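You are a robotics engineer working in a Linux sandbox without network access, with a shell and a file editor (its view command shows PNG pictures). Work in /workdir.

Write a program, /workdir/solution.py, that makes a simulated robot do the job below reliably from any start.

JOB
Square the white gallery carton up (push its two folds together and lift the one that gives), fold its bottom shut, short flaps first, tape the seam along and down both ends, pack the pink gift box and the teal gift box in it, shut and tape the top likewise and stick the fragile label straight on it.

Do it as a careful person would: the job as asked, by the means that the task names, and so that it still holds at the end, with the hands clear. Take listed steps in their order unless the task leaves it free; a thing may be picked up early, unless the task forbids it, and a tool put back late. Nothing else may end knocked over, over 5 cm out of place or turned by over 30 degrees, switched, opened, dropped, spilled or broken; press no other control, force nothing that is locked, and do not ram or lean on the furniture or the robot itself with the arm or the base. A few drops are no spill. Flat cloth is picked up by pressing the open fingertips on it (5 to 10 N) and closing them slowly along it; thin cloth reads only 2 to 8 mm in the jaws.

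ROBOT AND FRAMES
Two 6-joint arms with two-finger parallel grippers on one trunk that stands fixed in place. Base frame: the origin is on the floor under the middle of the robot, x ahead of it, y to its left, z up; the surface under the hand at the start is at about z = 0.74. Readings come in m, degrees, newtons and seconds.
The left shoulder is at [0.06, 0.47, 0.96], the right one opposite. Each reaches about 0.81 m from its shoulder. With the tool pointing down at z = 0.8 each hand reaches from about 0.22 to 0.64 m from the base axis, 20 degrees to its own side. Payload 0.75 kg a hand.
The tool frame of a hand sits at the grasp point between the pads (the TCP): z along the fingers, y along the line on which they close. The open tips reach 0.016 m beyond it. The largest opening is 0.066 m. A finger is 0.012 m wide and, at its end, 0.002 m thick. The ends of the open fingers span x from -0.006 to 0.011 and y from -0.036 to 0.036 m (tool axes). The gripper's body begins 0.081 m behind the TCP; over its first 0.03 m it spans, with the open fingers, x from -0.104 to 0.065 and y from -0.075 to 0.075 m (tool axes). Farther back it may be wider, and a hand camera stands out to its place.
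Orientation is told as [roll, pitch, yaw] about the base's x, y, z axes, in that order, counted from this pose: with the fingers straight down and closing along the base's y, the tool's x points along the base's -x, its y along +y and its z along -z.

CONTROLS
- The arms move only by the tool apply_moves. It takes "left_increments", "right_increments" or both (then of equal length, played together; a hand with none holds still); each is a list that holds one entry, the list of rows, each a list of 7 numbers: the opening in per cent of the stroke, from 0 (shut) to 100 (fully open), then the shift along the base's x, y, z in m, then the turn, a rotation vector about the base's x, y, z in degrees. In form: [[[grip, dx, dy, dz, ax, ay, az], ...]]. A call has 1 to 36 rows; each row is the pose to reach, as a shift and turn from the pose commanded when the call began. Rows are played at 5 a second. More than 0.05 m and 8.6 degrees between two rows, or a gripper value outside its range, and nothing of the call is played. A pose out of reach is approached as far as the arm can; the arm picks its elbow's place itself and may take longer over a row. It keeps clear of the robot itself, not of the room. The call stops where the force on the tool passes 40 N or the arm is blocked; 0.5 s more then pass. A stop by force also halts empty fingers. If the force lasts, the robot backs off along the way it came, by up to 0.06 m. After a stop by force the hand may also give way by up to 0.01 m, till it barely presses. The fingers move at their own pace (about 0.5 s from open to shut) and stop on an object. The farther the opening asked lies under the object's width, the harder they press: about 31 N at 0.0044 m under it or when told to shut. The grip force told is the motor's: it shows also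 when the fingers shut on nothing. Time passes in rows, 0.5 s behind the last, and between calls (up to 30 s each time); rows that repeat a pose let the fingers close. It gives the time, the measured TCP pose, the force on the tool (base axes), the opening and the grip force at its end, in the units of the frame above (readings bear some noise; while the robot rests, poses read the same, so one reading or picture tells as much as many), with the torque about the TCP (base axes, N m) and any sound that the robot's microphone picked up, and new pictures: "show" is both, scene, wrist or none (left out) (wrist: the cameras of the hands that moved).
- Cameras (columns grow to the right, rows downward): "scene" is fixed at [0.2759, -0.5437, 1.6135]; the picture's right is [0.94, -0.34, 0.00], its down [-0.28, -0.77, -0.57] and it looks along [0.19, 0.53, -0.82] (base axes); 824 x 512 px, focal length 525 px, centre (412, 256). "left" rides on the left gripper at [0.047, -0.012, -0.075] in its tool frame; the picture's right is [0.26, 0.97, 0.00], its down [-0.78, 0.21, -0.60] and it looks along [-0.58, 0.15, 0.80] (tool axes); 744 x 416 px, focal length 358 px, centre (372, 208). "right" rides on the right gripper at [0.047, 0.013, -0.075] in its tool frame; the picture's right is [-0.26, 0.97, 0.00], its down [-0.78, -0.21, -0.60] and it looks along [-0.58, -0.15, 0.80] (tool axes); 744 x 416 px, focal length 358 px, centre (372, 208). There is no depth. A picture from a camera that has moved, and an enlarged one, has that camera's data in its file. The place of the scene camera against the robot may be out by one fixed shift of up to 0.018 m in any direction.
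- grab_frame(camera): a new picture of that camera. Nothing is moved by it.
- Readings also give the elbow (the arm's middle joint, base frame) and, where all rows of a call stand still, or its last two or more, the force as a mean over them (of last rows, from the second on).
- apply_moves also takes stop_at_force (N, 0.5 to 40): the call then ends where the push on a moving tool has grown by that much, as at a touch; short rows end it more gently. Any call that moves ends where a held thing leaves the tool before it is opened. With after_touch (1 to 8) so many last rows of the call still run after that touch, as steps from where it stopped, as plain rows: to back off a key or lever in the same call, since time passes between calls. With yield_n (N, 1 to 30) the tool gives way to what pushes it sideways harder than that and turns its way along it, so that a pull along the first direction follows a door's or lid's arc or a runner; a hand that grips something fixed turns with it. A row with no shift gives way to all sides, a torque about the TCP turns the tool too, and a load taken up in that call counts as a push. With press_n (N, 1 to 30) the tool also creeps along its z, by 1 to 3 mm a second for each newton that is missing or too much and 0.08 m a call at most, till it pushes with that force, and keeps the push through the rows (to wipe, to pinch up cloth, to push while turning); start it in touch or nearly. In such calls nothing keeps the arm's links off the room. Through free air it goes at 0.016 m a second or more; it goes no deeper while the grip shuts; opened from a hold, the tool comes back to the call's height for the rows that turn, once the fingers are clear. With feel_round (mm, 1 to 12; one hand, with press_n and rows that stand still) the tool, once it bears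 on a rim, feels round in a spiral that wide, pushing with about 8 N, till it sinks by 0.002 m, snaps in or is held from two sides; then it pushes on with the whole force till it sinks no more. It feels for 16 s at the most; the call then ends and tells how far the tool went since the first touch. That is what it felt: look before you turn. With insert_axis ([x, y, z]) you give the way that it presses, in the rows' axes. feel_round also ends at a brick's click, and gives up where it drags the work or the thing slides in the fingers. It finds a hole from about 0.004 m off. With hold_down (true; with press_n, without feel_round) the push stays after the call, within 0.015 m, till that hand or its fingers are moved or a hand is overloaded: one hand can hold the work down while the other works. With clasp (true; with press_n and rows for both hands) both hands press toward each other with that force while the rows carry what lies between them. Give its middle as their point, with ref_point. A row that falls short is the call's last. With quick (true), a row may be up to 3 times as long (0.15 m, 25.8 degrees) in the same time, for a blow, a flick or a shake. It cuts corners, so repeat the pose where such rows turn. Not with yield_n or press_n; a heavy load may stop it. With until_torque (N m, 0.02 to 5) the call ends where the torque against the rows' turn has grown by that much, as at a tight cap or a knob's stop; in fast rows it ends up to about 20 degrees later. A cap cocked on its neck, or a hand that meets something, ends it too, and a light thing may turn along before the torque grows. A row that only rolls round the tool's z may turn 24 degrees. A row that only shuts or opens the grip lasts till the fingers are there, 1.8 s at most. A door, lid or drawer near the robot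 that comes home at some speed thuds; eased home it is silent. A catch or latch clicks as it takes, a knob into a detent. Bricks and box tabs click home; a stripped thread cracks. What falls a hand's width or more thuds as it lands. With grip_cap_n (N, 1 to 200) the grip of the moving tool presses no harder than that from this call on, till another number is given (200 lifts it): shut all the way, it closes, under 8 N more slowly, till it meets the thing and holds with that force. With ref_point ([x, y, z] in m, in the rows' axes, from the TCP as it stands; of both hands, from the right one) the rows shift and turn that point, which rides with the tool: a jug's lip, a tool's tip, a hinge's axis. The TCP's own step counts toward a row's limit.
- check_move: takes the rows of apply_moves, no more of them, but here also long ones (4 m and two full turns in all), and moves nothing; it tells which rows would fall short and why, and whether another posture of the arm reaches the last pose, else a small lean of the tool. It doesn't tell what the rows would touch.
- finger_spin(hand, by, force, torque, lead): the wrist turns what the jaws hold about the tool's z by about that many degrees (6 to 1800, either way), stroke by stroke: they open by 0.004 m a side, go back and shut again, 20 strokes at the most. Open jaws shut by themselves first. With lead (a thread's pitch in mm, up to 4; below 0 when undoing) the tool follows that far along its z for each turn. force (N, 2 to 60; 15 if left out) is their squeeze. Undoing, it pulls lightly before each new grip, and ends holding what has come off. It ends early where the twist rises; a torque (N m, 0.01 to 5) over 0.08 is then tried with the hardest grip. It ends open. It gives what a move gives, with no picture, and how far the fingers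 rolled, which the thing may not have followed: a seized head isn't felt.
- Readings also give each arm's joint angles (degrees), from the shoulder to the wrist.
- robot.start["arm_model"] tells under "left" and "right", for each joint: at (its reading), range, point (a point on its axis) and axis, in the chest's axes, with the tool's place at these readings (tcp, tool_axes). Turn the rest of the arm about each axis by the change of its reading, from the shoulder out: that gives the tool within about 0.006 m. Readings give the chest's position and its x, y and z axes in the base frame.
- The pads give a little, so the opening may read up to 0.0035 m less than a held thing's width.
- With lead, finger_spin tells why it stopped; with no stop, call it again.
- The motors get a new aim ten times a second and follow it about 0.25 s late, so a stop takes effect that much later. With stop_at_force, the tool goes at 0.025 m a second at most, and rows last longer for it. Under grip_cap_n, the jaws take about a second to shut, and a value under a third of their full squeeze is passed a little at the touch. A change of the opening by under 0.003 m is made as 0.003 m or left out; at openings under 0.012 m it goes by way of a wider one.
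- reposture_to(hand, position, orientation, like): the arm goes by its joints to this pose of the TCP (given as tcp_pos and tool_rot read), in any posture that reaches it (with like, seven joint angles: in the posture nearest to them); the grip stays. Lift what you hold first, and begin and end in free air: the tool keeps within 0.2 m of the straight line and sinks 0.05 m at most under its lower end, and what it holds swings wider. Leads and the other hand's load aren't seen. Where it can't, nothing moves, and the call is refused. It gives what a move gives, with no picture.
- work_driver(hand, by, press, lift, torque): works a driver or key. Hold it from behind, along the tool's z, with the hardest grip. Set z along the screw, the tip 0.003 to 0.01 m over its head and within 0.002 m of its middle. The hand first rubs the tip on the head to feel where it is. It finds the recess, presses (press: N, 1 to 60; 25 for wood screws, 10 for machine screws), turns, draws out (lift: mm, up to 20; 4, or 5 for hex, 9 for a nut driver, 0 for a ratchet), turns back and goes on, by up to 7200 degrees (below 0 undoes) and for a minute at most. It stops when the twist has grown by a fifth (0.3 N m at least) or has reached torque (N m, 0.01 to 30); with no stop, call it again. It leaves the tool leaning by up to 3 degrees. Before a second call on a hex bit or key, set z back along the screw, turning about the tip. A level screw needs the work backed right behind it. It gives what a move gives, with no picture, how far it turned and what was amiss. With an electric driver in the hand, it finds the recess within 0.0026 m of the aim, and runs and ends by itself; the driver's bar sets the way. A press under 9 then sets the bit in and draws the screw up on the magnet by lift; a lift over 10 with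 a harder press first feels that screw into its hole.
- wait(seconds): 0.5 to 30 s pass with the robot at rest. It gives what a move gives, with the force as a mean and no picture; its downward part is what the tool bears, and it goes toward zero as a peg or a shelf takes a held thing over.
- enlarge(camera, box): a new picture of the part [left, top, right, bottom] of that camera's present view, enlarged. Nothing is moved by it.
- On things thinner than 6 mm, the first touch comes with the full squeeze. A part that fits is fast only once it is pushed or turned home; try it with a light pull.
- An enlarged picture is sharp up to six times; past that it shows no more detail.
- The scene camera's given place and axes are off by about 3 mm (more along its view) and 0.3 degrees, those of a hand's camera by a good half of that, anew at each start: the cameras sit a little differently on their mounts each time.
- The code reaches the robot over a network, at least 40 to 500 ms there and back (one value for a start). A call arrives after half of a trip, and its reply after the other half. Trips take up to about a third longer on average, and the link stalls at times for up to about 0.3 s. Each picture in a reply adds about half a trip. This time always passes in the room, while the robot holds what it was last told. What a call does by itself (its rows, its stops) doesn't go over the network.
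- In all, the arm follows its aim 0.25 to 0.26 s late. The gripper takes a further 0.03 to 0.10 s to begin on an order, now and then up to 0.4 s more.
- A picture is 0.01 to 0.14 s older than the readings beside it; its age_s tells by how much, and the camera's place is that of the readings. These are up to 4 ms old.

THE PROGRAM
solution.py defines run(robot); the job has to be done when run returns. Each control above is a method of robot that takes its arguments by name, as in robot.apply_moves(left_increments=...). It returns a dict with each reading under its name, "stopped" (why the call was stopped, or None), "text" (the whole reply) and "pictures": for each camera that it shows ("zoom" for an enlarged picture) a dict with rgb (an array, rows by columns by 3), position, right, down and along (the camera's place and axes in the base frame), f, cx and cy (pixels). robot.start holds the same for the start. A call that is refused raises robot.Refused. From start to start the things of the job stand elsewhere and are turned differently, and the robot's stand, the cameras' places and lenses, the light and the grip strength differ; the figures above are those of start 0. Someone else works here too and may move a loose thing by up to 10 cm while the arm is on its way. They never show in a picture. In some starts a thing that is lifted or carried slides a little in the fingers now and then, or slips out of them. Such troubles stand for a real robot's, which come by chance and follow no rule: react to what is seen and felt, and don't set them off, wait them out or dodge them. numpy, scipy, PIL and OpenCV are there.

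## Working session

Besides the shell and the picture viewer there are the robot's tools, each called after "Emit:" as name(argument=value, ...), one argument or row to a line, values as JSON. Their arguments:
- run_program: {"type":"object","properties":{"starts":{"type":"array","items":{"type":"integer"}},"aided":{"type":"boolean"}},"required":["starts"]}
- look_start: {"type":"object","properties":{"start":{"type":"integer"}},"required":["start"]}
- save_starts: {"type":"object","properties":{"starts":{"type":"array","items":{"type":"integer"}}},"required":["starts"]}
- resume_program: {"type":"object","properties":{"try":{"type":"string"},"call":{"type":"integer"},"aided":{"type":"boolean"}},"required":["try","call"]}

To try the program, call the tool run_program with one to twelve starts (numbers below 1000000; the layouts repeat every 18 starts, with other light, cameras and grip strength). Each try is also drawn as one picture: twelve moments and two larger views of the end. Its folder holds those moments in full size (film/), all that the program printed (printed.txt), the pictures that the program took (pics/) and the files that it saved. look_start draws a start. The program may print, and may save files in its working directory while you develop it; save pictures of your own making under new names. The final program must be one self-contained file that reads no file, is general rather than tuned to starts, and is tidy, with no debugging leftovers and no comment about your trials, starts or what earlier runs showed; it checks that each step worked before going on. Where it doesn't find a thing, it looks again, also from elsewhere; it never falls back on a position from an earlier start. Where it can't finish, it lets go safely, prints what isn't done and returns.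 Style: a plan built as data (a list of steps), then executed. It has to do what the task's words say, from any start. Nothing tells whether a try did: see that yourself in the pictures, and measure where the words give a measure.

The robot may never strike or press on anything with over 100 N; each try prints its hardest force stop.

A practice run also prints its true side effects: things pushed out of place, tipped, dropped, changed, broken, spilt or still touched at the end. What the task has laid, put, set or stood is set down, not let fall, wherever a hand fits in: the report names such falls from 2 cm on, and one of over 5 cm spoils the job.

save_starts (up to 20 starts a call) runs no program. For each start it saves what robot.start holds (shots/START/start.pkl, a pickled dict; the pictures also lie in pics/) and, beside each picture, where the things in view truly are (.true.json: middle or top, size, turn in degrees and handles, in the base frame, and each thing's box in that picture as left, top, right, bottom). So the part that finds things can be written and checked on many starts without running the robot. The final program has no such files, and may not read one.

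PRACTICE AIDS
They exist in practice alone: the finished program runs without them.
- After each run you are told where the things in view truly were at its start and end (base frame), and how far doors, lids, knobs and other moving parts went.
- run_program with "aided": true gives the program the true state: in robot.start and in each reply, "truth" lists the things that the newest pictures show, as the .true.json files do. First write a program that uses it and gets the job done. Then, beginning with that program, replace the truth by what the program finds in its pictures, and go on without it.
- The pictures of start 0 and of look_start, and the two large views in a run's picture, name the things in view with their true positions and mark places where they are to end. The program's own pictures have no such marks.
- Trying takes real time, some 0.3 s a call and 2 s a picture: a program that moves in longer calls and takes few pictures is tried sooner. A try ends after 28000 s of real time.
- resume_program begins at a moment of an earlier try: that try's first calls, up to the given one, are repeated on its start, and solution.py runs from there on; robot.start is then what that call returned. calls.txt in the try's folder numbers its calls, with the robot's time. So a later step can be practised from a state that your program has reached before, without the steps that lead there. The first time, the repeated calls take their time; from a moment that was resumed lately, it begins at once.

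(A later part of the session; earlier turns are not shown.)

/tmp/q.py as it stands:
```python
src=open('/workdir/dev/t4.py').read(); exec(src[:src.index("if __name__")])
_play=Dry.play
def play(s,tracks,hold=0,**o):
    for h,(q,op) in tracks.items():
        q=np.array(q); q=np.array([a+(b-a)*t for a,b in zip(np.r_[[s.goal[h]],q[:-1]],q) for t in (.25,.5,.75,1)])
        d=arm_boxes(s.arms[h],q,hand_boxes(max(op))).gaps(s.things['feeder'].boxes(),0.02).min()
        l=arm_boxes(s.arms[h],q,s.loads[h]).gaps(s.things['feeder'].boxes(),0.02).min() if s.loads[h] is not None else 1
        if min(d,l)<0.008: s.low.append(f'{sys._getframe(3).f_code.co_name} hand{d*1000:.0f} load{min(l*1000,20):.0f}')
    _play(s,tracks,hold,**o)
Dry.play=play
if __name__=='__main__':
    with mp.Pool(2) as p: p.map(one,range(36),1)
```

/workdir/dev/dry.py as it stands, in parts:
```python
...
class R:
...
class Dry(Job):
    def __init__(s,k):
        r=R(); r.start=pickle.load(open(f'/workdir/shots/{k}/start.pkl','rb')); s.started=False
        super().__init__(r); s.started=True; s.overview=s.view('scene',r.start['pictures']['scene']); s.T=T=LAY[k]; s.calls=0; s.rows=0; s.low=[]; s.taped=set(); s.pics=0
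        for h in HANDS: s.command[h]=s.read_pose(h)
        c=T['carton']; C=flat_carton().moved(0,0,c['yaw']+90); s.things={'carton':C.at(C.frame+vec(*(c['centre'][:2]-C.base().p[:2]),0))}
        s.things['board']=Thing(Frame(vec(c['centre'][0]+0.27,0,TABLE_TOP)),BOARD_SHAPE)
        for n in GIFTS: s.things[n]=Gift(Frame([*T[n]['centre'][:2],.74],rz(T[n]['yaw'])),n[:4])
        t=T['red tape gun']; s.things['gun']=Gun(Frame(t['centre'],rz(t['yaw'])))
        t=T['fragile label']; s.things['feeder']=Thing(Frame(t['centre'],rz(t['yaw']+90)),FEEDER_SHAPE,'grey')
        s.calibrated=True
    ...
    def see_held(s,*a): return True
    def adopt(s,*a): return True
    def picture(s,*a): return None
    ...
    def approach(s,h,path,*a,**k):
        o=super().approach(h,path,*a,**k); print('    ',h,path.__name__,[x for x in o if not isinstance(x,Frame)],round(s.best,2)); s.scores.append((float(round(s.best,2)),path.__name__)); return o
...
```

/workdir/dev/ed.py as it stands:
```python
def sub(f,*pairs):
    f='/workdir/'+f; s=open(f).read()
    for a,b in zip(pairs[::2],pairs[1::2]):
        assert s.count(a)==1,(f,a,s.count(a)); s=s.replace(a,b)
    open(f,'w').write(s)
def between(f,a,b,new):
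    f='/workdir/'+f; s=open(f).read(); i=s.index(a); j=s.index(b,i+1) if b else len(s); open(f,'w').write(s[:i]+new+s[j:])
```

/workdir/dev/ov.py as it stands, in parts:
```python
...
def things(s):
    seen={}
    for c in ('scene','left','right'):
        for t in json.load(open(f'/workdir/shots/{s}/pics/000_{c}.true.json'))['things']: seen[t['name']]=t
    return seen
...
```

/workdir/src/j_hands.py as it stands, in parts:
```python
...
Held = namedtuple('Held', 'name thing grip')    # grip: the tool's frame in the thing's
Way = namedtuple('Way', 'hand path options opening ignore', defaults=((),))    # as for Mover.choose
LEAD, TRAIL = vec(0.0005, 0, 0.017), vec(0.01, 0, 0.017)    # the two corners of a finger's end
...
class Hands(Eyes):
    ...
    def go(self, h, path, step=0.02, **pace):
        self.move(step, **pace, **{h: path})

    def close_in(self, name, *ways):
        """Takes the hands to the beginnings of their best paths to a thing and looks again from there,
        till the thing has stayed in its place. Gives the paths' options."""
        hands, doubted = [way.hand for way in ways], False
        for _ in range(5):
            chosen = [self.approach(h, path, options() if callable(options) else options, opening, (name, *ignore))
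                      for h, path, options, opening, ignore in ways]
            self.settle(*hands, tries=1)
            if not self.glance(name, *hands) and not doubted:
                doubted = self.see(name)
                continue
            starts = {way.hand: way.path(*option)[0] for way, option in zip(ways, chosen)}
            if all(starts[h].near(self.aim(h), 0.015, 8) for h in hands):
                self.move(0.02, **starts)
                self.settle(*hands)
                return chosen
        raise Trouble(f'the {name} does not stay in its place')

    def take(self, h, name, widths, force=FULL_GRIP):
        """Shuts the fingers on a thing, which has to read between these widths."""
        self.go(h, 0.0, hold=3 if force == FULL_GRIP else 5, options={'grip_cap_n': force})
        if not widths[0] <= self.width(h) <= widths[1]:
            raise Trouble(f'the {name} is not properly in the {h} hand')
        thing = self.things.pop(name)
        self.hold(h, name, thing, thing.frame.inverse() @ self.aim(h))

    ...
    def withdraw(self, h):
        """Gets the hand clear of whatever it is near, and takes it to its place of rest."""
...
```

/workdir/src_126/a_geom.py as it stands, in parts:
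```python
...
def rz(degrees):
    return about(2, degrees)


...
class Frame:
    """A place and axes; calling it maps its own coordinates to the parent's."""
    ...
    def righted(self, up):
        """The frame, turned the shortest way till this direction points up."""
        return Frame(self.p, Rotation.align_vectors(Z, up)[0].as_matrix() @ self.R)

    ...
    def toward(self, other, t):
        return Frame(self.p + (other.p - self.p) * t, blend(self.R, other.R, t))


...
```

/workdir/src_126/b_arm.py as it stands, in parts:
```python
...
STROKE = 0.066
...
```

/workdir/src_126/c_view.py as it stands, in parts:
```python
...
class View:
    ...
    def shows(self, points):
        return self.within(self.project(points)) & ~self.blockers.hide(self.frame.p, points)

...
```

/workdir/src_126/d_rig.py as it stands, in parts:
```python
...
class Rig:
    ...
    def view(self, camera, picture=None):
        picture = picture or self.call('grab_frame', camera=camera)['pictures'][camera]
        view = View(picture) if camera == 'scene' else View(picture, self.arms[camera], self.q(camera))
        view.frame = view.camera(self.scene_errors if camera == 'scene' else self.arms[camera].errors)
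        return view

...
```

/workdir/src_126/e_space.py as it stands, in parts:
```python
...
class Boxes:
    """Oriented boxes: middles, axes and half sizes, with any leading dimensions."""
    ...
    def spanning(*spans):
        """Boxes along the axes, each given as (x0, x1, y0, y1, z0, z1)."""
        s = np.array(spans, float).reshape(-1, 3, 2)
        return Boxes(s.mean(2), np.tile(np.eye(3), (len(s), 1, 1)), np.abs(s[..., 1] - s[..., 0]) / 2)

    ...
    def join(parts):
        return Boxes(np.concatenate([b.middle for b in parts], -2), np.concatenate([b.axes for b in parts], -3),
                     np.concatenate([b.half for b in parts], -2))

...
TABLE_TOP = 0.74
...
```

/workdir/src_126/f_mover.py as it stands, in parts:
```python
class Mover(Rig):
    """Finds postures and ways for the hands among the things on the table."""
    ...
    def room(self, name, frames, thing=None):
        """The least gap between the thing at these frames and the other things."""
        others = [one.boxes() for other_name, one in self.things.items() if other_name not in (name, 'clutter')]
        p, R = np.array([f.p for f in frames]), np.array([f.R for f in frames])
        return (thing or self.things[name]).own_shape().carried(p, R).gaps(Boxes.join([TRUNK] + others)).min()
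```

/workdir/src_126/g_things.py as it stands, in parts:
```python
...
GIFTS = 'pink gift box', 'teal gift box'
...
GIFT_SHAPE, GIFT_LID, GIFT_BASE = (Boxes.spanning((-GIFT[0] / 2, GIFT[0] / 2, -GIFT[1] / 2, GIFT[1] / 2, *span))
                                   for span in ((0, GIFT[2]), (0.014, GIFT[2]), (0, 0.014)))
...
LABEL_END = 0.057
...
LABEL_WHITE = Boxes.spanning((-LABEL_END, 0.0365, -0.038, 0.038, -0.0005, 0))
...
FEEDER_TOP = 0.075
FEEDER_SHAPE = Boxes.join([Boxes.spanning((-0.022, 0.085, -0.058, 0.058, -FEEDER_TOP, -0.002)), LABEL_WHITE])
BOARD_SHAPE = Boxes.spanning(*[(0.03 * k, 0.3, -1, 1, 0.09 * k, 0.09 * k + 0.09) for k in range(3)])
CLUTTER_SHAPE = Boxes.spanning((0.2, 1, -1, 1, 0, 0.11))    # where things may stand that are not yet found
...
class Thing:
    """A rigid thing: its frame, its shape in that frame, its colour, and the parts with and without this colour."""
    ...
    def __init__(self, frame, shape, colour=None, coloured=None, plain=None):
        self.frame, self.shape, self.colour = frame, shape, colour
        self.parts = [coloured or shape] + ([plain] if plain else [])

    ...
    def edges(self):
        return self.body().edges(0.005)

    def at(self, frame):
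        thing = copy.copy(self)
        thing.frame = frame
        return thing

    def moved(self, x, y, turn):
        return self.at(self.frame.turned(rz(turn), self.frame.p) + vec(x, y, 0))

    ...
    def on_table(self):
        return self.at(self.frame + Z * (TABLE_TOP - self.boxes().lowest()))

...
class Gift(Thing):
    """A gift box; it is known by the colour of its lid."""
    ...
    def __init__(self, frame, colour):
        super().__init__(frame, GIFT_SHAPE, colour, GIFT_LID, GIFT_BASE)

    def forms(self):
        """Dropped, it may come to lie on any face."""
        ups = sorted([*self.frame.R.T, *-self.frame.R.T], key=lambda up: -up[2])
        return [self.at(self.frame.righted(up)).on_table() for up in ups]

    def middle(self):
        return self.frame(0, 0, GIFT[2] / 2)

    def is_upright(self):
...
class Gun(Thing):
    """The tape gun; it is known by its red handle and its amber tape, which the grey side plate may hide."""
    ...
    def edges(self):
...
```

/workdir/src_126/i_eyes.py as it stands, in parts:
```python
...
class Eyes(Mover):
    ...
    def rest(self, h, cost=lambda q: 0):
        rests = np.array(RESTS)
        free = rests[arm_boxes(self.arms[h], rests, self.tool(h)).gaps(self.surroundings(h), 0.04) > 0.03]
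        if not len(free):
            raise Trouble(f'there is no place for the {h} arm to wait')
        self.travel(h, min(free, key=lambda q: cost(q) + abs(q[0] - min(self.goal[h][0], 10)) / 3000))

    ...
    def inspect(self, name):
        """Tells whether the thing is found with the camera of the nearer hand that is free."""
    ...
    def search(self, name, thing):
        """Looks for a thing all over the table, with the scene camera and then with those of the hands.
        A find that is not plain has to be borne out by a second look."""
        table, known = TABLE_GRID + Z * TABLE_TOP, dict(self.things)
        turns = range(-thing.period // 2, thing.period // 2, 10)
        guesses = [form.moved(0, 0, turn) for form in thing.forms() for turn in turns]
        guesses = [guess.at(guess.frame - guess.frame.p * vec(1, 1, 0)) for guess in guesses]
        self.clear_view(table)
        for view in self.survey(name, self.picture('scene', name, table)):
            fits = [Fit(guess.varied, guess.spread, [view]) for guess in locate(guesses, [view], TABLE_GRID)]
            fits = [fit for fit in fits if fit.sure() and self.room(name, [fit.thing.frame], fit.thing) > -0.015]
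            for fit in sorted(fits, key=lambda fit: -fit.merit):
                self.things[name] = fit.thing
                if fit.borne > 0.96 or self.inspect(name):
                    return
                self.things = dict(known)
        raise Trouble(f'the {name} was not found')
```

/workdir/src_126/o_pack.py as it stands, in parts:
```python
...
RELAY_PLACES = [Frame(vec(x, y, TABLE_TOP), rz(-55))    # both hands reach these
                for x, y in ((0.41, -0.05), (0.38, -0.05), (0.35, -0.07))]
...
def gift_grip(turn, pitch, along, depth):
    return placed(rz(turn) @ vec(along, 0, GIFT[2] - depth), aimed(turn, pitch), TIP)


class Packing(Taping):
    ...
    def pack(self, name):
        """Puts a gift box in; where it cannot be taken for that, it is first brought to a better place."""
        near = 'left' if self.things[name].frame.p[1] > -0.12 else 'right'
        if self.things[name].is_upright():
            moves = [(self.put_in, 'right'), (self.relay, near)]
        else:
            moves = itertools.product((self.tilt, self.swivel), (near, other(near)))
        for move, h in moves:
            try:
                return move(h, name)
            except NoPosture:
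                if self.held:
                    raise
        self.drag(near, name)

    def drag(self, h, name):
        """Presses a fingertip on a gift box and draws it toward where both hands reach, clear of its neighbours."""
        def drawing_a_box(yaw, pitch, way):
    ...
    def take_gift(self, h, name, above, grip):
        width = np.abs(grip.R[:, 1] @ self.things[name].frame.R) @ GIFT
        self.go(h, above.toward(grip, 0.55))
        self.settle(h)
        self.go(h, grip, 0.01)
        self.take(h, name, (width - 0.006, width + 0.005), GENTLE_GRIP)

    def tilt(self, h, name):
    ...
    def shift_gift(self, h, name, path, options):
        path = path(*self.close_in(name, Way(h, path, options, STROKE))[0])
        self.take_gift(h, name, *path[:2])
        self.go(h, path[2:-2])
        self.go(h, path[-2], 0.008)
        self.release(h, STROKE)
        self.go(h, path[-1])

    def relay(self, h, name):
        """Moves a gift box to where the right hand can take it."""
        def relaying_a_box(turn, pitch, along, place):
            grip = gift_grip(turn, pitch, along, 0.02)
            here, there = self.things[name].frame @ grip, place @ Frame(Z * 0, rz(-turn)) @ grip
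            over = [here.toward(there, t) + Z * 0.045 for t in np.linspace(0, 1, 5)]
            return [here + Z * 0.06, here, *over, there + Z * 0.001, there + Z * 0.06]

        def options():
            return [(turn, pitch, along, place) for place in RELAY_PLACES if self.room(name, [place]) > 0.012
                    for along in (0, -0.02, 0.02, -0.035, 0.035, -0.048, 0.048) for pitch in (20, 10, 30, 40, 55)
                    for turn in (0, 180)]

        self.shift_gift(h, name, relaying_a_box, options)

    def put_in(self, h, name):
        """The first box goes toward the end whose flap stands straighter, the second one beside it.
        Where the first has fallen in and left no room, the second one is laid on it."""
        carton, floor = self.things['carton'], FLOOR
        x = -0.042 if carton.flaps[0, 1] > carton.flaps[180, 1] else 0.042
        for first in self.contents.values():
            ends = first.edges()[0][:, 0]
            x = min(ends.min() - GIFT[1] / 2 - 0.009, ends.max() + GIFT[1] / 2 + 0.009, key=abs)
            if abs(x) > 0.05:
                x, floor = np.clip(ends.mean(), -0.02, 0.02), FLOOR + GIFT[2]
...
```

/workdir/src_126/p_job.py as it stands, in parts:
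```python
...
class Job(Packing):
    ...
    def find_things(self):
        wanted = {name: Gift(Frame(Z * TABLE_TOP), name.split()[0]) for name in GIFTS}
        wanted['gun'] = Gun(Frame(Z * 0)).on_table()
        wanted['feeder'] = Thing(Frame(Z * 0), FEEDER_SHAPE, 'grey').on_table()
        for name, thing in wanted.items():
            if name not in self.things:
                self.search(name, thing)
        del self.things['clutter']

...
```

```bash
cd /workdir && sed -i '1s/src.index/src.rindex/' /tmp/q.py && python3 /tmp/q.py
```

```text
1 1 [407 100]-76 [528 123]-74 ok rel0.95 rel0.93 ['play:9 l-pink gift box -9', 'play:9 l-teal gift box -12', 'play:9 r-pink gift box -3', 'play:9 r-teal gift box -3'] 2s
0 0 [364 151]-85 [503 139]-95 ok rel0.95 rel0.3 ['play:9 l-feeder -5', 'play:9 l-pink gift box -9', 'play:9 l-teal gift box -6', 'play:9 r-pink gift box -3', 'play:9 r-teal gift box -3', 'shift_gift hand6 load-5', 'take hand5 load20', 'take_gift hand4 load20', 'take_gift hand7 load20'] 2s
2 2 [406 111]-95 [546 154]-77 ok rel0.93 rel0.91 ['play:9 l-feeder -2', 'play:9 l-pink gift box -9', 'play:9 l-teal gift box -12', 'play:9 r-pink gift box -3', 'play:9 r-teal gift box -3', 'shift_gift hand20 load-2'] 1s
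3 3 [302 251]-103 [431 257]-113 ok rel0.95 rel0.91 ['play:9 l-feeder -5', 'play:9 l-pink gift box -9', 'play:9 l-teal gift box -12', 'play:9 r-pink gift box -3', 'play:9 r-teal gift box -3', 'shift_gift hand20 load-5'] 2s
4 4 [314 211]-76 [423 172]-102 ok rel0.94 rel0.93 ['play:9 l-pink gift box -6', 'play:9 l-teal gift box -9', 'play:9 r-pink gift box -3', 'play:9 r-teal gift box -3', 'shift_gift hand20 load3'] 2s
5 5 [335 143]-89 [418 131]-101 ok rel0.94 rel0.88 ['play:9 l-feeder -5', 'play:9 l-pink gift box -6', 'play:9 l-teal gift box -9', 'play:9 r-pink gift box -3', 'play:9 r-teal gift box -3', 'shift_gift hand20 load-5'] 2s
6 6 [379 217]-91 [474 228]-106 ok rel0.95 rel0.92 ['play:9 l-feeder -0', 'play:9 l-pink gift box -9', 'play:9 l-teal gift box -9', 'play:9 r-pink gift box -3', 'play:9 r-teal gift box -3', 'shift_gift hand20 load-2'] 1s
7 7 [306 270]-82 [412 234]-87 ok rel0.95 rel0.95 ['play:9 l-pink gift box -9', 'play:9 l-teal gift box -9', 'play:9 r-pink gift box -3', 'play:9 r-teal gift box -3'] 1s
8 8 [300 233]-78 [431 277]-121 ok rel0.94 rel0.92 ['play:9 l-feeder -5', 'play:9 l-pink gift box -6', 'play:9 l-teal gift box -12', 'play:9 r-pink gift box -3', 'play:9 r-teal gift box -3', 'shift_gift hand20 load-5'] 1s
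9 9 [387 119]-82 [485 133]-85 ok rel0.95 rel0.68 ['approach hand6 load20', 'play:9 l-pink gift box -9', 'play:9 l-teal gift box -8', 'play:9 r-pink gift box -3', 'play:9 r-teal gift box -3', 'shift_gift hand6 load20', 'take_gift hand1 load20', 'take_gift hand5 load20'] 1s
11 11 [302 178]-76 [411 175]-99 ok rel0.95 rel0.93 ['play:9 l-pink gift box -9', 'play:9 l-teal gift box -9', 'play:9 r-pink gift box -3', 'play:9 r-teal gift box -3'] 1s
10 10 [393 204]-86 [475 205]-82 ok rel0.92 rel0.91 ['play:9 l-pink gift box -5', 'play:9 l-teal gift box -12', 'play:9 l-teal gift box 1', 'play:9 r-pink gift box -3', 'play:9 r-teal gift box -3'] 2s
12 12 [378 140]-82 [469 178]-84 ok rel0.9 rel0.93 ['play:9 l-pink gift box -6', 'play:9 l-teal gift box -12', 'play:9 r-pink gift box -3', 'play:9 r-teal gift box -3'] 1s
13 13 [329 115]-74 [429  99]-94 ok rel0.95 rel0.49 ['play:9 l-pink gift box -9', 'play:9 l-teal gift box -6', 'play:9 r-pink gift box -3', 'play:9 r-teal gift box -3', 'shift_gift hand20 load8'] 2s
14 14 [427 136]-99 [533 147]-84 ok rel0.93 rel0.9 ['play:9 l-pink gift box -9', 'play:9 l-teal gift box -8', 'play:9 r-pink gift box -3', 'play:9 r-teal gift box -3'] 2s
16 16 [305 223]-108 [428 258]-106 ok rel0.95 rel0.91 ['play:9 l-feeder -3', 'play:9 l-pink gift box -9', 'play:9 l-teal gift box -12', 'play:9 r-pink gift box -3', 'play:9 r-teal gift box -3', 'shift_gift hand20 load-4'] 1s
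15 15 [313 147]-89 [436 164]-95 ok rel0.95 rel0.73 ['play:9 l-pink gift box -9', 'play:9 l-teal gift box -8', 'play:9 r-pink gift box -3', 'play:9 r-teal gift box -3'] 2s
17 17 [336 162]-73 [428 184]-93 ok rel0.96 rel0.92 ['play:9 l-pink gift box -9', 'play:9 l-teal gift box -9', 'play:9 r-pink gift box -3', 'play:9 r-teal gift box -3'] 2s
18 0 [362 159]-84 [497 146]-96 ok rel0.95 rel0.34 ['play:9 l-feeder -4', 'play:9 l-pink gift box -9', 'play:9 l-teal gift box -6', 'play:9 r-pink gift box -3', 'play:9 r-teal gift box -3', 'shift_gift hand11 load-4', 'take_gift hand6 load20'] 3s
19 1 [406  94]-76 [528 122]-74 ok rel0.95 rel0.92 ['play:9 l-pink gift box -9', 'play:9 l-teal gift box -12', 'play:9 r-pink gift box -3', 'play:9 r-teal gift box -3'] 1s
20 2 [402 117]-95 [542 156]-73 ok rel0.93 rel0.93 ['play:9 l-feeder 0', 'play:9 l-pink gift box -9', 'play:9 l-teal gift box -12', 'play:9 r-pink gift box -3', 'play:9 r-teal gift box -3', 'shift_gift hand20 load0'] 1s
21 3 [313 254]-100 [445 262]-114 ok rel0.95 rel0.91 ['play:9 l-feeder -5', 'play:9 l-pink gift box -9', 'play:9 l-teal gift box -12', 'play:9 r-pink gift box -3', 'play:9 r-teal gift box -3', 'shift_gift hand20 load-5'] 2s
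22 4 [299 209]-76 [418 167]-100 ok rel0.94 rel0.93 ['play:9 l-feeder -3', 'play:9 l-pink gift box -6', 'play:9 l-teal gift box -9', 'play:9 r-pink gift box -3', 'play:9 r-teal gift box -3', 'shift_gift hand20 load-3'] 2s
24 6 [377 219]-93 [471 230]-107 ok rel0.94 rel0.92 ['play:9 l-feeder 1', 'play:9 l-pink gift box -9', 'play:9 l-teal gift box -9', 'play:9 r-pink gift box -3', 'play:9 r-teal gift box -3', 'shift_gift hand20 load-1'] 1s
23 5 [331 139]-86 [419 127]-100 ok rel0.94 rel0.87 ['play:9 l-feeder -5', 'play:9 l-pink gift box -9', 'play:9 l-teal gift box -5', 'play:9 r-pink gift box -3', 'play:9 r-teal gift box -3', 'shift_gift hand20 load-5'] 3s
25 7 [295 256]-83 [401 226]-87 ok rel0.94 rel0.95 ['play:9 l-pink gift box -6', 'play:9 l-teal gift box -9', 'play:9 r-pink gift box -3', 'play:9 r-teal gift box -3'] 1s
27 9 [381 117]-81 [482 128]-88 ok rel0.95 rel0.59 ['approach hand5 load20', 'play:9 l-feeder 2', 'play:9 l-pink gift box -9', 'play:9 l-teal gift box -6', 'play:9 r-pink gift box -3', 'play:9 r-teal gift box -3', 'shift_gift hand7 load20', 'take_gift hand-0 load20'] 2s
26 8 [301 220]-78 [434 267]-121 ok rel0.94 rel0.92 ['play:9 l-feeder -5', 'play:9 l-pink gift box -6', 'play:9 l-teal gift box -12', 'play:9 r-pink gift box -3', 'play:9 r-teal gift box -3', 'shift_gift hand20 load-5'] 3s
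28 10 [391 214]-88 [475 217]-81 ok rel0.92 rel0.91 ['play:9 l-pink gift box -5', 'play:9 l-teal gift box -12', 'play:9 l-teal gift box 0', 'play:9 r-pink gift box -3', 'play:9 r-teal gift box -3'] 1s
29 11 [300 180]-76 [404 177]-98 ok rel0.95 rel0.93 ['play:9 l-pink gift box -9', 'play:9 l-teal gift box -9', 'play:9 r-pink gift box -3', 'play:9 r-teal gift box -3'] 1s
31 13 [328 104]-71 [424  83]-93 ok rel0.91 rel0.59 ['play:9 l-pink gift box -5', 'play:9 l-teal gift box -6', 'play:9 r-pink gift box -3', 'play:9 r-teal gift box -3'] 2s
30 12 [377 134]-80 [473 168]-84 ok rel0.95 rel0.92 ['play:9 l-pink gift box -9', 'play:9 l-teal gift box -12', 'play:9 r-pink gift box -3', 'play:9 r-teal gift box -3'] 2s
32 14 [414 136]-99 [524 152]-84 ok rel0.94 rel0.9 ['play:9 l-pink gift box -9', 'play:9 l-teal gift box -8', 'play:9 r-pink gift box -3', 'play:9 r-teal gift box -3'] 1s
33 15 [313 145]-89 [433 161]-94 ok rel0.95 rel0.81 ['play:9 l-pink gift box -9', 'play:9 l-teal gift box -8', 'play:9 r-pink gift box -3', 'play:9 r-teal gift box -3'] 1s
35 17 [330 170]-74 [417 189]-91 ok rel0.96 rel0.95 ['play:9 l-pink gift box -9', 'play:9 l-teal gift box -9', 'play:9 r-pink gift box -3', 'play:9 r-teal gift box -3'] 2s
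34 16 [297 232]-108 [424 265]-105 ok rel0.95 rel0.91 ['play:9 l-feeder -5', 'play:9 l-pink gift box -9', 'play:9 l-teal gift box -9', 'play:9 r-pink gift box -3', 'play:9 r-teal gift box -3', 'shift_gift hand20 load-5'] 2s
```

```bash
cd /workdir && python3 - <<'E'
exec(open('dev/ed.py').read())
sub('src/g_things.py','''FEEDER_SHAPE = Boxes.join([Boxes.spanning((-0.022, 0.085, -0.058, 0.058, -FEEDER_TOP, -0.002)), LABEL_WHITE])
''','''FEEDER_LIP = -0.028    # the label stands out beyond this
FEEDER_BODY = Boxes.spanning((-0.022, 0.085, -0.058, 0.058, -FEEDER_TOP, -0.002))
FEEDER_SHAPE = Boxes.join([FEEDER_BODY, Boxes.spanning((-LABEL_END, 0, -0.038, 0.038, -FEEDER_TOP, 0))])
''','''        super().__init__(frame, GIFT_SHAPE, colour, GIFT_LID, GIFT_BASE)

    def forms(self):
        """Dropped, it may come to lie on any face."""
        ups = sorted([*self.frame.R.T, *-self.frame.R.T], key=lambda up: -up[2])
        return [self.at(self.frame.righted(up)).on_table() for up in ups]
''','''        super().__init__(frame, GIFT_SHAPE, colour, GIFT_LID, GIFT_BASE)
        self.handled = False

    def forms(self):
        """Once it has been handled, it may have come to lie on any face and any way round."""
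        if not self.handled:
            return [self]
        ups = sorted([*self.frame.R.T, *-self.frame.R.T], key=lambda up: -up[2])
        return [self.at(self.frame.righted(up)).on_table().moved(0, 0, turn) for turn in (0, 90) for up in ups]
''')
sub('src/p_job.py','''        wanted = {name: Gift(Frame(Z * TABLE_TOP), name.split()[0]) for name in GIFTS}
        wanted['gun'] = Gun(Frame(Z * 0)).on_table()
        wanted['feeder'] = Thing(Frame(Z * 0), FEEDER_SHAPE, 'grey').on_table()
''','''        wanted = {'gun': Gun(Frame(Z * 0)).on_table(),
                  **{name: Gift(Frame(Z * TABLE_TOP), name.split()[0]) for name in GIFTS},
                  'feeder': Thing(Frame(Z * 0), FEEDER_SHAPE, 'grey', Boxes.join([FEEDER_BODY, LABEL_WHITE])).on_table()}
''')
sub('src/i_eyes.py','''                if fit.borne > 0.96 or self.inspect(name):
''','''                if fit.borne > 0.96 and view.shows(fit.thing.edges()[0]).mean() > 0.8 or self.inspect(name):
''')
sub('src/j_hands.py',"Way = namedtuple('Way', 'hand path options opening ignore', defaults=((),))    # as for Mover.choose","Way = namedtuple('Way', 'hand path options opening ignore skip', defaults=((), 2))    # as for Mover.choose",
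'''            chosen = [self.approach(h, path, options() if callable(options) else options, opening, (name, *ignore))
                      for h, path, options, opening, ignore in ways]
''','''            chosen = [self.approach(h, path, options() if callable(options) else options, opening, (name, *ignore), skip)
                      for h, path, options, opening, ignore, skip in ways]
''')
sub('src/o_pack.py','''                if self.held:
                    raise
        self.drag(near, name)
''','''                if self.held:
                    raise
                self.withdraw(h)
        self.inspect(name)
        self.drag(near, name)
''','''        self.go(h, grip, 0.01)
        self.take(h, name, (width''','''        self.go(h, grip, 0.01)
        self.things[name].handled = True
        self.take(h, name, (width''',
'''        path = path(*self.close_in(name, Way(h, path, options, STROKE))[0])
''','''        path = path(*self.close_in(name, Way(h, path, options, STROKE, skip=0))[0])
''')
between('src/o_pack.py','    def relay(self, h, name):','    def put_in(','''    def relay(self, h, name):
        """Moves a gift box to where the right hand can take it. One that lies near the label is first drawn back."""
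        def way(turn, place, back, steps):
            here, there = self.things[name].frame - X * back, place @ Frame(Z * 0, rz(-turn))
            return ([frame + Z * 0.012 for frame in (self.things[name].frame, here)]
                    + [here.toward(there, t) + Z * 0.045 for t in np.linspace(0, 1, steps)] + [there + Z * 0.001])

        def relaying_a_box(turn, place, back, pitch, along):
            grip = gift_grip(turn, pitch, along, 0.02)
            here, *rest = [frame @ grip for frame in (self.things[name].frame, *way(turn, place, back, 5))]
            return [here + Z * 0.06, here, *rest, rest[-1] + Z * 0.06]

        def options():
            ways = []
            for place, turn in itertools.product(RELAY_PLACES, (0, 180)):
                backs = [back for back in (0, 0.02, 0.04, 0.06) if self.room(name, way(turn, place, back, 17)[2:]) > 0.009
                         and self.room(name, way(turn, place, back, 2)[1:2]) > -0.001]
                ways += [(turn, place, back) for back in backs[:1]]
            return [(*option, pitch, along) for option in ways
                    for along in (0, -0.02, 0.02, -0.035, 0.035, -0.048, 0.048) for pitch in (20, 10, 30, 40, 55)]

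        self.shift_gift(h, name, relaying_a_box, options)

''')
E
sed -i "s/FEEDER_SHAPE,'grey')/FEEDER_SHAPE,'grey',Boxes.join([FEEDER_BODY,LABEL_WHITE]))/; s/^    def adopt(s,\*a): return True/    def adopt(s,*a): return True\n    def inspect(s,*a): return True/" dev/dry.py
sed -i "s/    _play(s,tracks,hold,\*\*o)/    n=len(s.low); _play(s,tracks,hold,**o); del s.low[n:]/" /tmp/q.py; sed -i "s/s.things\['feeder'\].boxes()/s.things['feeder'].body()/g" /tmp/q.py;  python3 /tmp/q.py all
```

```text
0 0 [364 151]-85 [503 139]-95 ok rel0.79 rel0.25 ['shift_gift hand6 load20', 'take hand5 load20', 'take_gift hand4 load20', 'take_gift hand7 load20'] 2s
1 1 [407 100]-76 [528 123]-74 ok rel0.78 rel0.77  3s
3 3 [302 251]-103 [431 257]-113 ok rel0.78 rel0.65  2s
2 2 [406 111]-95 [546 154]-77 ok rel0.77 rel0.77  3s
4 4 [314 211]-76 [423 172]-102 ok rel0.79 rel0.74  2s
6 6 [379 217]-91 [474 228]-106 ok rel0.78 rel0.75  2s
5 5 [335 143]-89 [418 131]-101 ok rel0.78 rel0.72  4s
7 7 [306 270]-82 [412 234]-87 ok rel0.79 rel0.78  2s
8 8 [300 233]-78 [431 277]-121 ok rel0.79 rel0.76  3s
9 9 [387 119]-82 [485 133]-85 ok rel0.78 rel0.34 ['approach hand6 load20', 'shift_gift hand6 load20', 'take_gift hand6 load20'] 2s
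10 10 [393 204]-86 [475 205]-82 ok rel0.51 rel0.68  3s
11 11 [302 178]-76 [411 175]-99 ok rel0.79 rel0.74  3s
12 12 [378 140]-82 [469 178]-84 ok rel0.78 rel0.78  4s
13 13 [329 115]-74 [429  99]-94 ok rel0.79 rel0.37  3s
15 15 [313 147]-89 [436 164]-95 ok rel0.79 rel0.64  2s
14 14 [427 136]-99 [533 147]-84 ok rel0.78 rel0.55  4s
16 16 [305 223]-108 [428 258]-106 ok rel0.78 rel0.74  3s
18 0 [362 159]-84 [497 146]-96 ok rel0.79 rel0.33 ['take_gift hand6 load20'] 2s
17 17 [336 162]-73 [428 184]-93 ok rel0.79 rel0.78  3s
19 1 [406  94]-76 [528 122]-74 ok rel0.78 rel0.77  2s
20 2 [402 117]-95 [542 156]-73 ok rel0.77 rel0.77  2s
21 3 [313 254]-100 [445 262]-114 ok rel0.78 rel0.71  2s
22 4 [299 209]-76 [418 167]-100 ok rel0.79 rel0.74  3s
23 5 [331 139]-86 [419 127]-100 ok rel0.79 rel0.72  2s
24 6 [377 219]-93 [471 230]-107 ok rel0.78 rel0.75  2s
25 7 [295 256]-83 [401 226]-87 ok rel0.79 rel0.78  2s
26 8 [301 220]-78 [434 267]-121 ok rel0.79 rel0.75  2s
27 9 [381 117]-81 [482 128]-88 ok rel0.78 rel0.01 ['approach hand6 load20', 'shift_gift hand6 load20', 'take_gift hand0 load20', 'take_gift hand3 load20'] 2s
28 10 [391 214]-88 [475 217]-81 ok rel0.68 rel0.68  2s
29 11 [300 180]-76 [404 177]-98 ok rel0.79 rel0.74  2s
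30 12 [377 134]-80 [473 168]-84 ok rel0.79 rel0.68  2s
31 13 [328 104]-71 [424  83]-93 ok rel0.79 rel0.45 ['take_gift hand8 load20'] 2s
32 14 [414 136]-99 [524 152]-84 ok rel0.78 rel0.55  2s
33 15 [313 145]-89 [433 161]-94 ok rel0.79 rel0.64  2s
34 16 [297 232]-108 [424 265]-105 ok rel0.78 rel0.75  2s
35 17 [330 170]-74 [417 189]-91 ok rel0.79 rel0.78  2s
```

```bash
cd /workdir && ls src && wc -l src/* && cat src/o_pack.py
```

```text
a_geom.py
b_arm.py
c_view.py
d_rig.py
e_space.py
f_mover.py
g_things.py
h_sight.py
i_eyes.py
j_hands.py
k_square.py
l_turn.py
m_fold.py
n_tape.py
o_pack.py
p_job.py
   156 src/a_geom.py
   110 src/b_arm.py
    84 src/c_view.py
   199 src/d_rig.py
   177 src/e_space.py
    85 src/f_mover.py
   265 src/g_things.py
   173 src/h_sight.py
   253 src/i_eyes.py
   128 src/j_hands.py
   135 src/k_square.py
   118 src/l_turn.py
   138 src/m_fold.py
   278 src/n_tape.py
   290 src/o_pack.py
   103 src/p_job.py
  2692 total


# --------------------------------------------------------- packing and label

GENTLE_GRIP = 12
GIFT_PLAY = 0.005, 0.001, 0.005, 1, 5, 1    # how far a gift box may shift and turn in the fingers
FLOOR = -0.045    # the inside of the shut bottom, in the carton's frame
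RELAY_PLACES = [Frame(vec(x, y, TABLE_TOP), rz(-55))    # both hands reach these
                for x, y in ((0.41, -0.05), (0.38, -0.05), (0.35, -0.07))]
LABEL_PINCH = 0.017


def gift_grip(turn, pitch, along, depth):
    return placed(rz(turn) @ vec(along, 0, GIFT[2] - depth), aimed(turn, pitch), TIP)


class Packing(Taping):
    """Puts the gift boxes crosswise on the carton's floor, and the label on its top."""

    def __init__(self, robot):
        super().__init__(robot)
        self.contents = {}    # the gift boxes, in the carton's frame
        self.label_state = 'waiting'    # then 'laid', then 'pressed'
        self.label_hold = None          # the hand's yaw and roll against the label

    def in_carton(self, name):
        x, y, _ = self.things['carton'].frame.local(self.things[name].middle())
        return abs(x) < LENGTH / 2 and abs(y) < WIDTH / 2

    def is_packed(self, name):
        """A box that has fallen into the carton may show no more than a sliver of its lid."""
        carton = self.see('carton')
        if not self.in_carton(name):
            self.see(name)
            return False
        floor = carton.frame(grid((-0.09, 0.09), (-0.06, 0.06), 0.003) + Z * (FLOOR + GIFT[2]))
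        view = self.look('right', name, floor.mean(0), 0.3, Z, 15)
        self.rest('right')
        share = view.likeness(self.things[name].colour, view.project(floor)[None]).mean()
        if share > 0.08:
            self.adopt(name, [view])
        else:
            try:
                self.see(name)
            except Trouble:
                if share < 0.005:
                    raise
        if self.in_carton(name):
            box = self.things.pop(name)
            self.contents[name] = box.at(carton.frame.inverse() @ box.frame)
        return name in self.contents

    def pack(self, name):
        """Puts a gift box in; where it cannot be taken for that, it is first brought to a better place."""
        near = 'left' if self.things[name].frame.p[1] > -0.12 else 'right'
        if self.things[name].is_upright():
            moves = [(self.put_in, 'right'), (self.relay, near)]
        else:
            moves = itertools.product((self.tilt, self.swivel), (near, other(near)))
        for move, h in moves:
            try:
                return move(h, name)
            except NoPosture:
                if self.held:
                    raise
                self.withdraw(h)
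        self.inspect(name)
        self.drag(near, name)

    def drag(self, h, name):
        """Presses a fingertip on a gift box and draws it toward where both hands reach, clear of its neighbours."""
        def drawing_a_box(yaw, pitch, way):
            middle = self.things[name].middle()
            frame = touching(middle + Z * (middle[2] - TABLE_TOP), aimed(yaw, pitch))
            return [frame + Z * 0.06, frame, frame + rz(way) @ X * 0.05]

        def options():
            frame, middle = self.things[name].frame, self.things[name].middle()
            ways = [way for way in heading(RELAY_PLACES[1].p - middle) + vec(0, 30, -30, 60, -60, 90, -90, 135, -135)
                    if self.room(name, [frame + rz(way) @ X * shift for shift in (0.025, 0.05)]) > 0.004
                    and middle[0] + 0.05 * cosd(way) > 0.31]
            return [(-yaw * self.arms[h].side, pitch, way)
                    for way in ways[:2] for pitch in (30, 45, 60) for yaw in (45, 20, 70)]

        _, start, end = drawing_a_box(*self.close_in(name, Way(h, drawing_a_box, options, 0.0))[0])
        self.go(h, start + Z * 0.004, 0.008)
        self.press(h, start, -Z * 6)
        force = 2 * unit(end.p - start.p) - Z * 6
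        self.go(h, [self.pressing(h, frame, force) for frame in (start, end)], 0.005, hold=1)
        self.lift_off(h)
        self.things[name] = self.things[name].at(self.things[name].frame + (end.p - start.p))

    def take_gift(self, h, name, above, grip):
        width = np.abs(grip.R[:, 1] @ self.things[name].frame.R) @ GIFT
        self.go(h, above.toward(grip, 0.55))
        self.settle(h)
        self.go(h, grip, 0.01)
        self.things[name].handled = True
        self.take(h, name, (width - 0.006, width + 0.005), GENTLE_GRIP)

    def tilt(self, h, name):
        """Gives a fallen gift box a quarter turn: onto an end, or from there onto its base."""
        if abs(self.things[name].frame.R[2, 0]) > 0.7:
            self.reorient(h, name, [Z], (60, 45), range(-150, 151, 30))
        else:
            self.reorient(h, name, [X, -X], (25, 45), range(-150, 151, 30))

    def swivel(self, h, name):
        """Turns a gift box that stands on an end till its lid faces the left arm, which can then tilt it."""
        frame = self.things[name].frame
        if abs(frame.R[2, 0]) < 0.7:
            raise NoPosture(f'the {name} does not stand on an end')
        yaws = [wrap(way - heading(frame.R[:, 2])) for way in (125, 150)]
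        self.reorient(h, name, [frame.R[2].round()], (0, 25, -25), yaws)

    def reorient(self, h, name, ups, pitches, yaws):
        """Takes a gift box near an end, turns it till one of its own axes points up, and sets it down."""
        def way(up, yaw, spot):
            box = self.things[name]
            goal = box.at(box.frame.righted(box.frame.R @ up)).moved(0, 0, yaw)
            return [box.at(box.frame.toward(goal.frame + (spot - goal.middle()), t)).on_table().frame
                    for t in np.linspace(0, 1, 9)]

        def turning_a_box(up, yaw, spot, pitch, roll):
            top = self.things[name].frame.R[2].round()
            side = Z if top[0] else up
            grip = placed(Z * GIFT[2] / 2 + X * 0.035 * (top + side)[0],
                          tool_axes(-top * cosd(pitch) - side * sind(pitch), roll * np.cross(top, side)), TIP)
            frames = [frame @ grip for frame in way(up, yaw, spot)]
            return [backed(frames[0], 0.07), frames[0], *[frame + Z * 0.03 for frame in frames],
                    frames[-1] + Z * 0.001, backed(frames[-1], 0.07)]

        def options():
            ways = itertools.product(ups, sorted(yaws, key=abs), [place.p for place in RELAY_PLACES[::2]])
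            return [(*option, pitch, roll) for option in ways if self.room(name, way(*option)[3:]) > 0.008
                    for pitch in pitches for roll in (1, -1)]

        self.shift_gift(h, name, turning_a_box, options)

    def shift_gift(self, h, name, path, options):
        path = path(*self.close_in(name, Way(h, path, options, STROKE, skip=0))[0])
        self.take_gift(h, name, *path[:2])
        self.go(h, path[2:-2])
        self.go(h, path[-2], 0.008)
        self.release(h, STROKE)
        self.go(h, path[-1])

    def relay(self, h, name):
        """Moves a gift box to where the right hand can take it. One that lies near the label is first drawn back."""
        def way(turn, place, back, steps):
            here, there = self.things[name].frame - X * back, place @ Frame(Z * 0, rz(-turn))
            return ([frame + Z * 0.012 for frame in (self.things[name].frame, here)]
                    + [here.toward(there, t) + Z * 0.045 for t in np.linspace(0, 1, steps)] + [there + Z * 0.001])

        def relaying_a_box(turn, place, back, pitch, along):
            grip = gift_grip(turn, pitch, along, 0.02)
            here, *rest = [frame @ grip for frame in (self.things[name].frame, *way(turn, place, back, 5))]
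            return [here + Z * 0.06, here, *rest, rest[-1] + Z * 0.06]

        def options():
            ways = []
            for place, turn in itertools.product(RELAY_PLACES, (0, 180)):
                backs = [back for back in (0, 0.02, 0.04, 0.06) if self.room(name, way(turn, place, back, 17)[2:]) > 0.009
                         and self.room(name, way(turn, place, back, 2)[1:2]) > -0.001]
                ways += [(turn, place, back) for back in backs[:1]]
            return [(*option, pitch, along) for option in ways
                    for along in (0, -0.02, 0.02, -0.035, 0.035, -0.048, 0.048) for pitch in (20, 10, 30, 40, 55)]

        self.shift_gift(h, name, relaying_a_box, options)

    def put_in(self, h, name):
        """The first box goes toward the end whose flap stands straighter, the second one beside it.
        Where the first has fallen in and left no room, the second one is laid on it."""
        carton, floor = self.things['carton'], FLOOR
        x = -0.042 if carton.flaps[0, 1] > carton.flaps[180, 1] else 0.042
        for first in self.contents.values():
            ends = first.edges()[0][:, 0]
            x = min(ends.min() - GIFT[1] / 2 - 0.009, ends.max() + GIFT[1] / 2 + 0.009, key=abs)
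            if abs(x) > 0.05:
                x, floor = np.clip(ends.mean(), -0.02, 0.02), FLOOR + GIFT[2]

        def inside(turn, x, height):
            return self.things['carton'].level() @ Frame(vec(x, 0, floor + height), ry(-310 * x) @ rz(-90 - turn))

        def way_in(turn, grip):
            places = (0, 0.19 + FLOOR - floor), (0, 0.05), (x, 0.045), (x, 0.008 + abs(x) / 7)
            return [inside(turn, *place) @ grip for place in places]

        def packing_a_box(turn):
            grip = gift_grip(turn, 23, 0.035, 0.013)
            here = self.things[name].frame @ grip
            return [here + Z * 0.06, here, here + Z * 0.2] + way_in(turn, grip)

        (turn,), = self.close_in(name, Way(h, packing_a_box, [(0,), (180,)], STROKE, ('carton',)))
        path = packing_a_box(turn)
        self.take_gift(h, name, *path[:2])
        self.go(h, path[2:4])
        self.settle(h)
        self.see_held(h, GIFT_PLAY, ('scene', h), (0, -12, 12))
        self.adopt('carton', [self.picture('scene', 'carton', carton.edges()[0])])
        way = way_in(turn, self.held[h].grip)
        self.go(h, way[0])
        self.settle(h)
        self.go(h, way[1], 0.01)
        self.go(h, way[2:], 0.005, turn=2)
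        self.release(h, 0.062, inside(turn, x, 0))
        self.go(h, way[2::-1], 0.01)

    def label_place(self):
        """On the front flap, along the seam."""
        carton = self.things['carton']
        return carton.level() @ Frame(vec(0, 0.028 * sind(carton.front), LID), rz(180))

    def is_labelled(self):
        carton = self.see('carton')
        self.things['carton'] = carton.bent(dict.fromkeys(carton.flaps, 90)).at(carton.level()).on_table()
        if self.label_state == 'waiting':
            return False
        place = self.label_place()
        self.things['label'] = Thing(place + Z * 0.0015, LABEL_SHAPE, 'red', LABEL_BAND)
        return self.see('label').frame.near(place, 0.03, 10)

    def lay_label(self):
        """Takes the label by the end that stands out of its feeder, lets the other end touch down and
        lowers it in an arc."""
        def pinch(yaw, pitch, roll):
            frame = self.things['feeder'].frame
            return placed(frame(LABEL_PINCH - LABEL_END, 0, 0), frame.R @ aimed(yaw, pitch, roll), TIP)

        def peeled(frame, share=1.0):
            return frame + self.things['feeder'].frame.R @ vec(-0.04, 0, 0.05) * share

        def taking_the_label(*option):
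            return [backed(pinch(*option), 0.033), pinch(*option), peeled(pinch(*option))]

        def lay(yaw, roll, angle):
            place = self.label_place()
            point = X * LABEL_END + ry(angle) @ X * (LABEL_PINCH - 2 * LABEL_END + 0.001)
            return placed(place(point), place.R @ ry(25) @ aimed(yaw, 90, roll), TIP)

        def laying_the_label(*option):
            low = lay(*option, 5)
            return [lay(*option, 39) + Z * 0.05, lay(*option, 39), low, low - self.label_place().R[:, 0] * 0.035]

        if self.label_state != 'waiting':
            raise Trouble('the label does not lie straight on the carton')
        if 'left' not in self.held:
            holds = [(yaw, roll) for yaw in (0, -10, 10, -20, 20) for roll in (90, -90)]
            ways = self.choose('left', laying_the_label, holds, 0.008, ('carton',))
            options = [(yaw, pitch, roll) for pitch in (80, 72) for _, (yaw, roll), _ in ways]
            option, = self.close_in('feeder', Way('left', taking_the_label, options, 0.024))
            self.go('left', pinch(*option), 0.01)
            self.settle('left')
            self.go('left', 0.0, hold=3, options={'grip_cap_n': FULL_GRIP})
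            label = Thing(self.things['feeder'].frame, LABEL_SHAPE)
            self.hold('left', 'label', label, label.frame.inverse() @ self.aim('left'))
            self.label_hold = option[::2]
            self.go('left', peeled(pinch(*option), 0.22), 0.004)
            self.go('left', [peeled(pinch(*option)), peeled(pinch(*option)) + Z * 0.05], 0.008)
        hold = self.approach('left', laying_the_label, [self.label_hold], None, ('carton',))
        self.glance('carton', 'left')
        self.go('left', lay(*hold, 39) + Z * 0.012, 0.01)
        self.settle('left')
        self.go('left', [lay(*hold, angle) for angle in (39, 34, 28, 22, 16, 10)], 0.004)
        self.settle('left', tries=1)
        self.go('left', lay(*hold, 5), 0.004)
        self.label_state = 'laid'
        self.release('left', 0.008, self.label_place())
        self.go('left', [lay(*hold, 5) + self.label_place().R @ vec(-back, 0, up)
                         for back, up in ((0.012, 0), (0.035, 0.003), (0.045, 0.03))], 0.003)

    def label_is_fast(self):
        return self.label_state == 'pressed' and self.is_labelled()

    def dab_label(self):
        def dab(yaw, pitch, roll, x, height=0.0):
            place = self.label_place()
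            return touching(place(x, 0, height), place.R @ aimed(yaw, pitch, roll))

        def dabbing_the_label(*option):
            return [dab(*option, 0.04, 0.03), dab(*option, 0.04), dab(*option, -0.048)]

        where = self.approach('left', dabbing_the_label, [
            (yaw, pitch, roll) for pitch in (55, 45, 65, 35) for yaw in (0, -15, 15, -30, 30) for roll in (0, 180)],
            0.0, ('carton', 'label'))
        self.glance('carton', 'left')
        for x in (0.04, 0.01, -0.02, -0.048):
            self.go('left', [dab(*where, x, 0.018), dab(*where, x, 0.004),
                             self.pressing('left', dab(*where, x), -Z * 6), dab(*where, x, 0.018)], 0.004)
        self.label_state = 'pressed'
```

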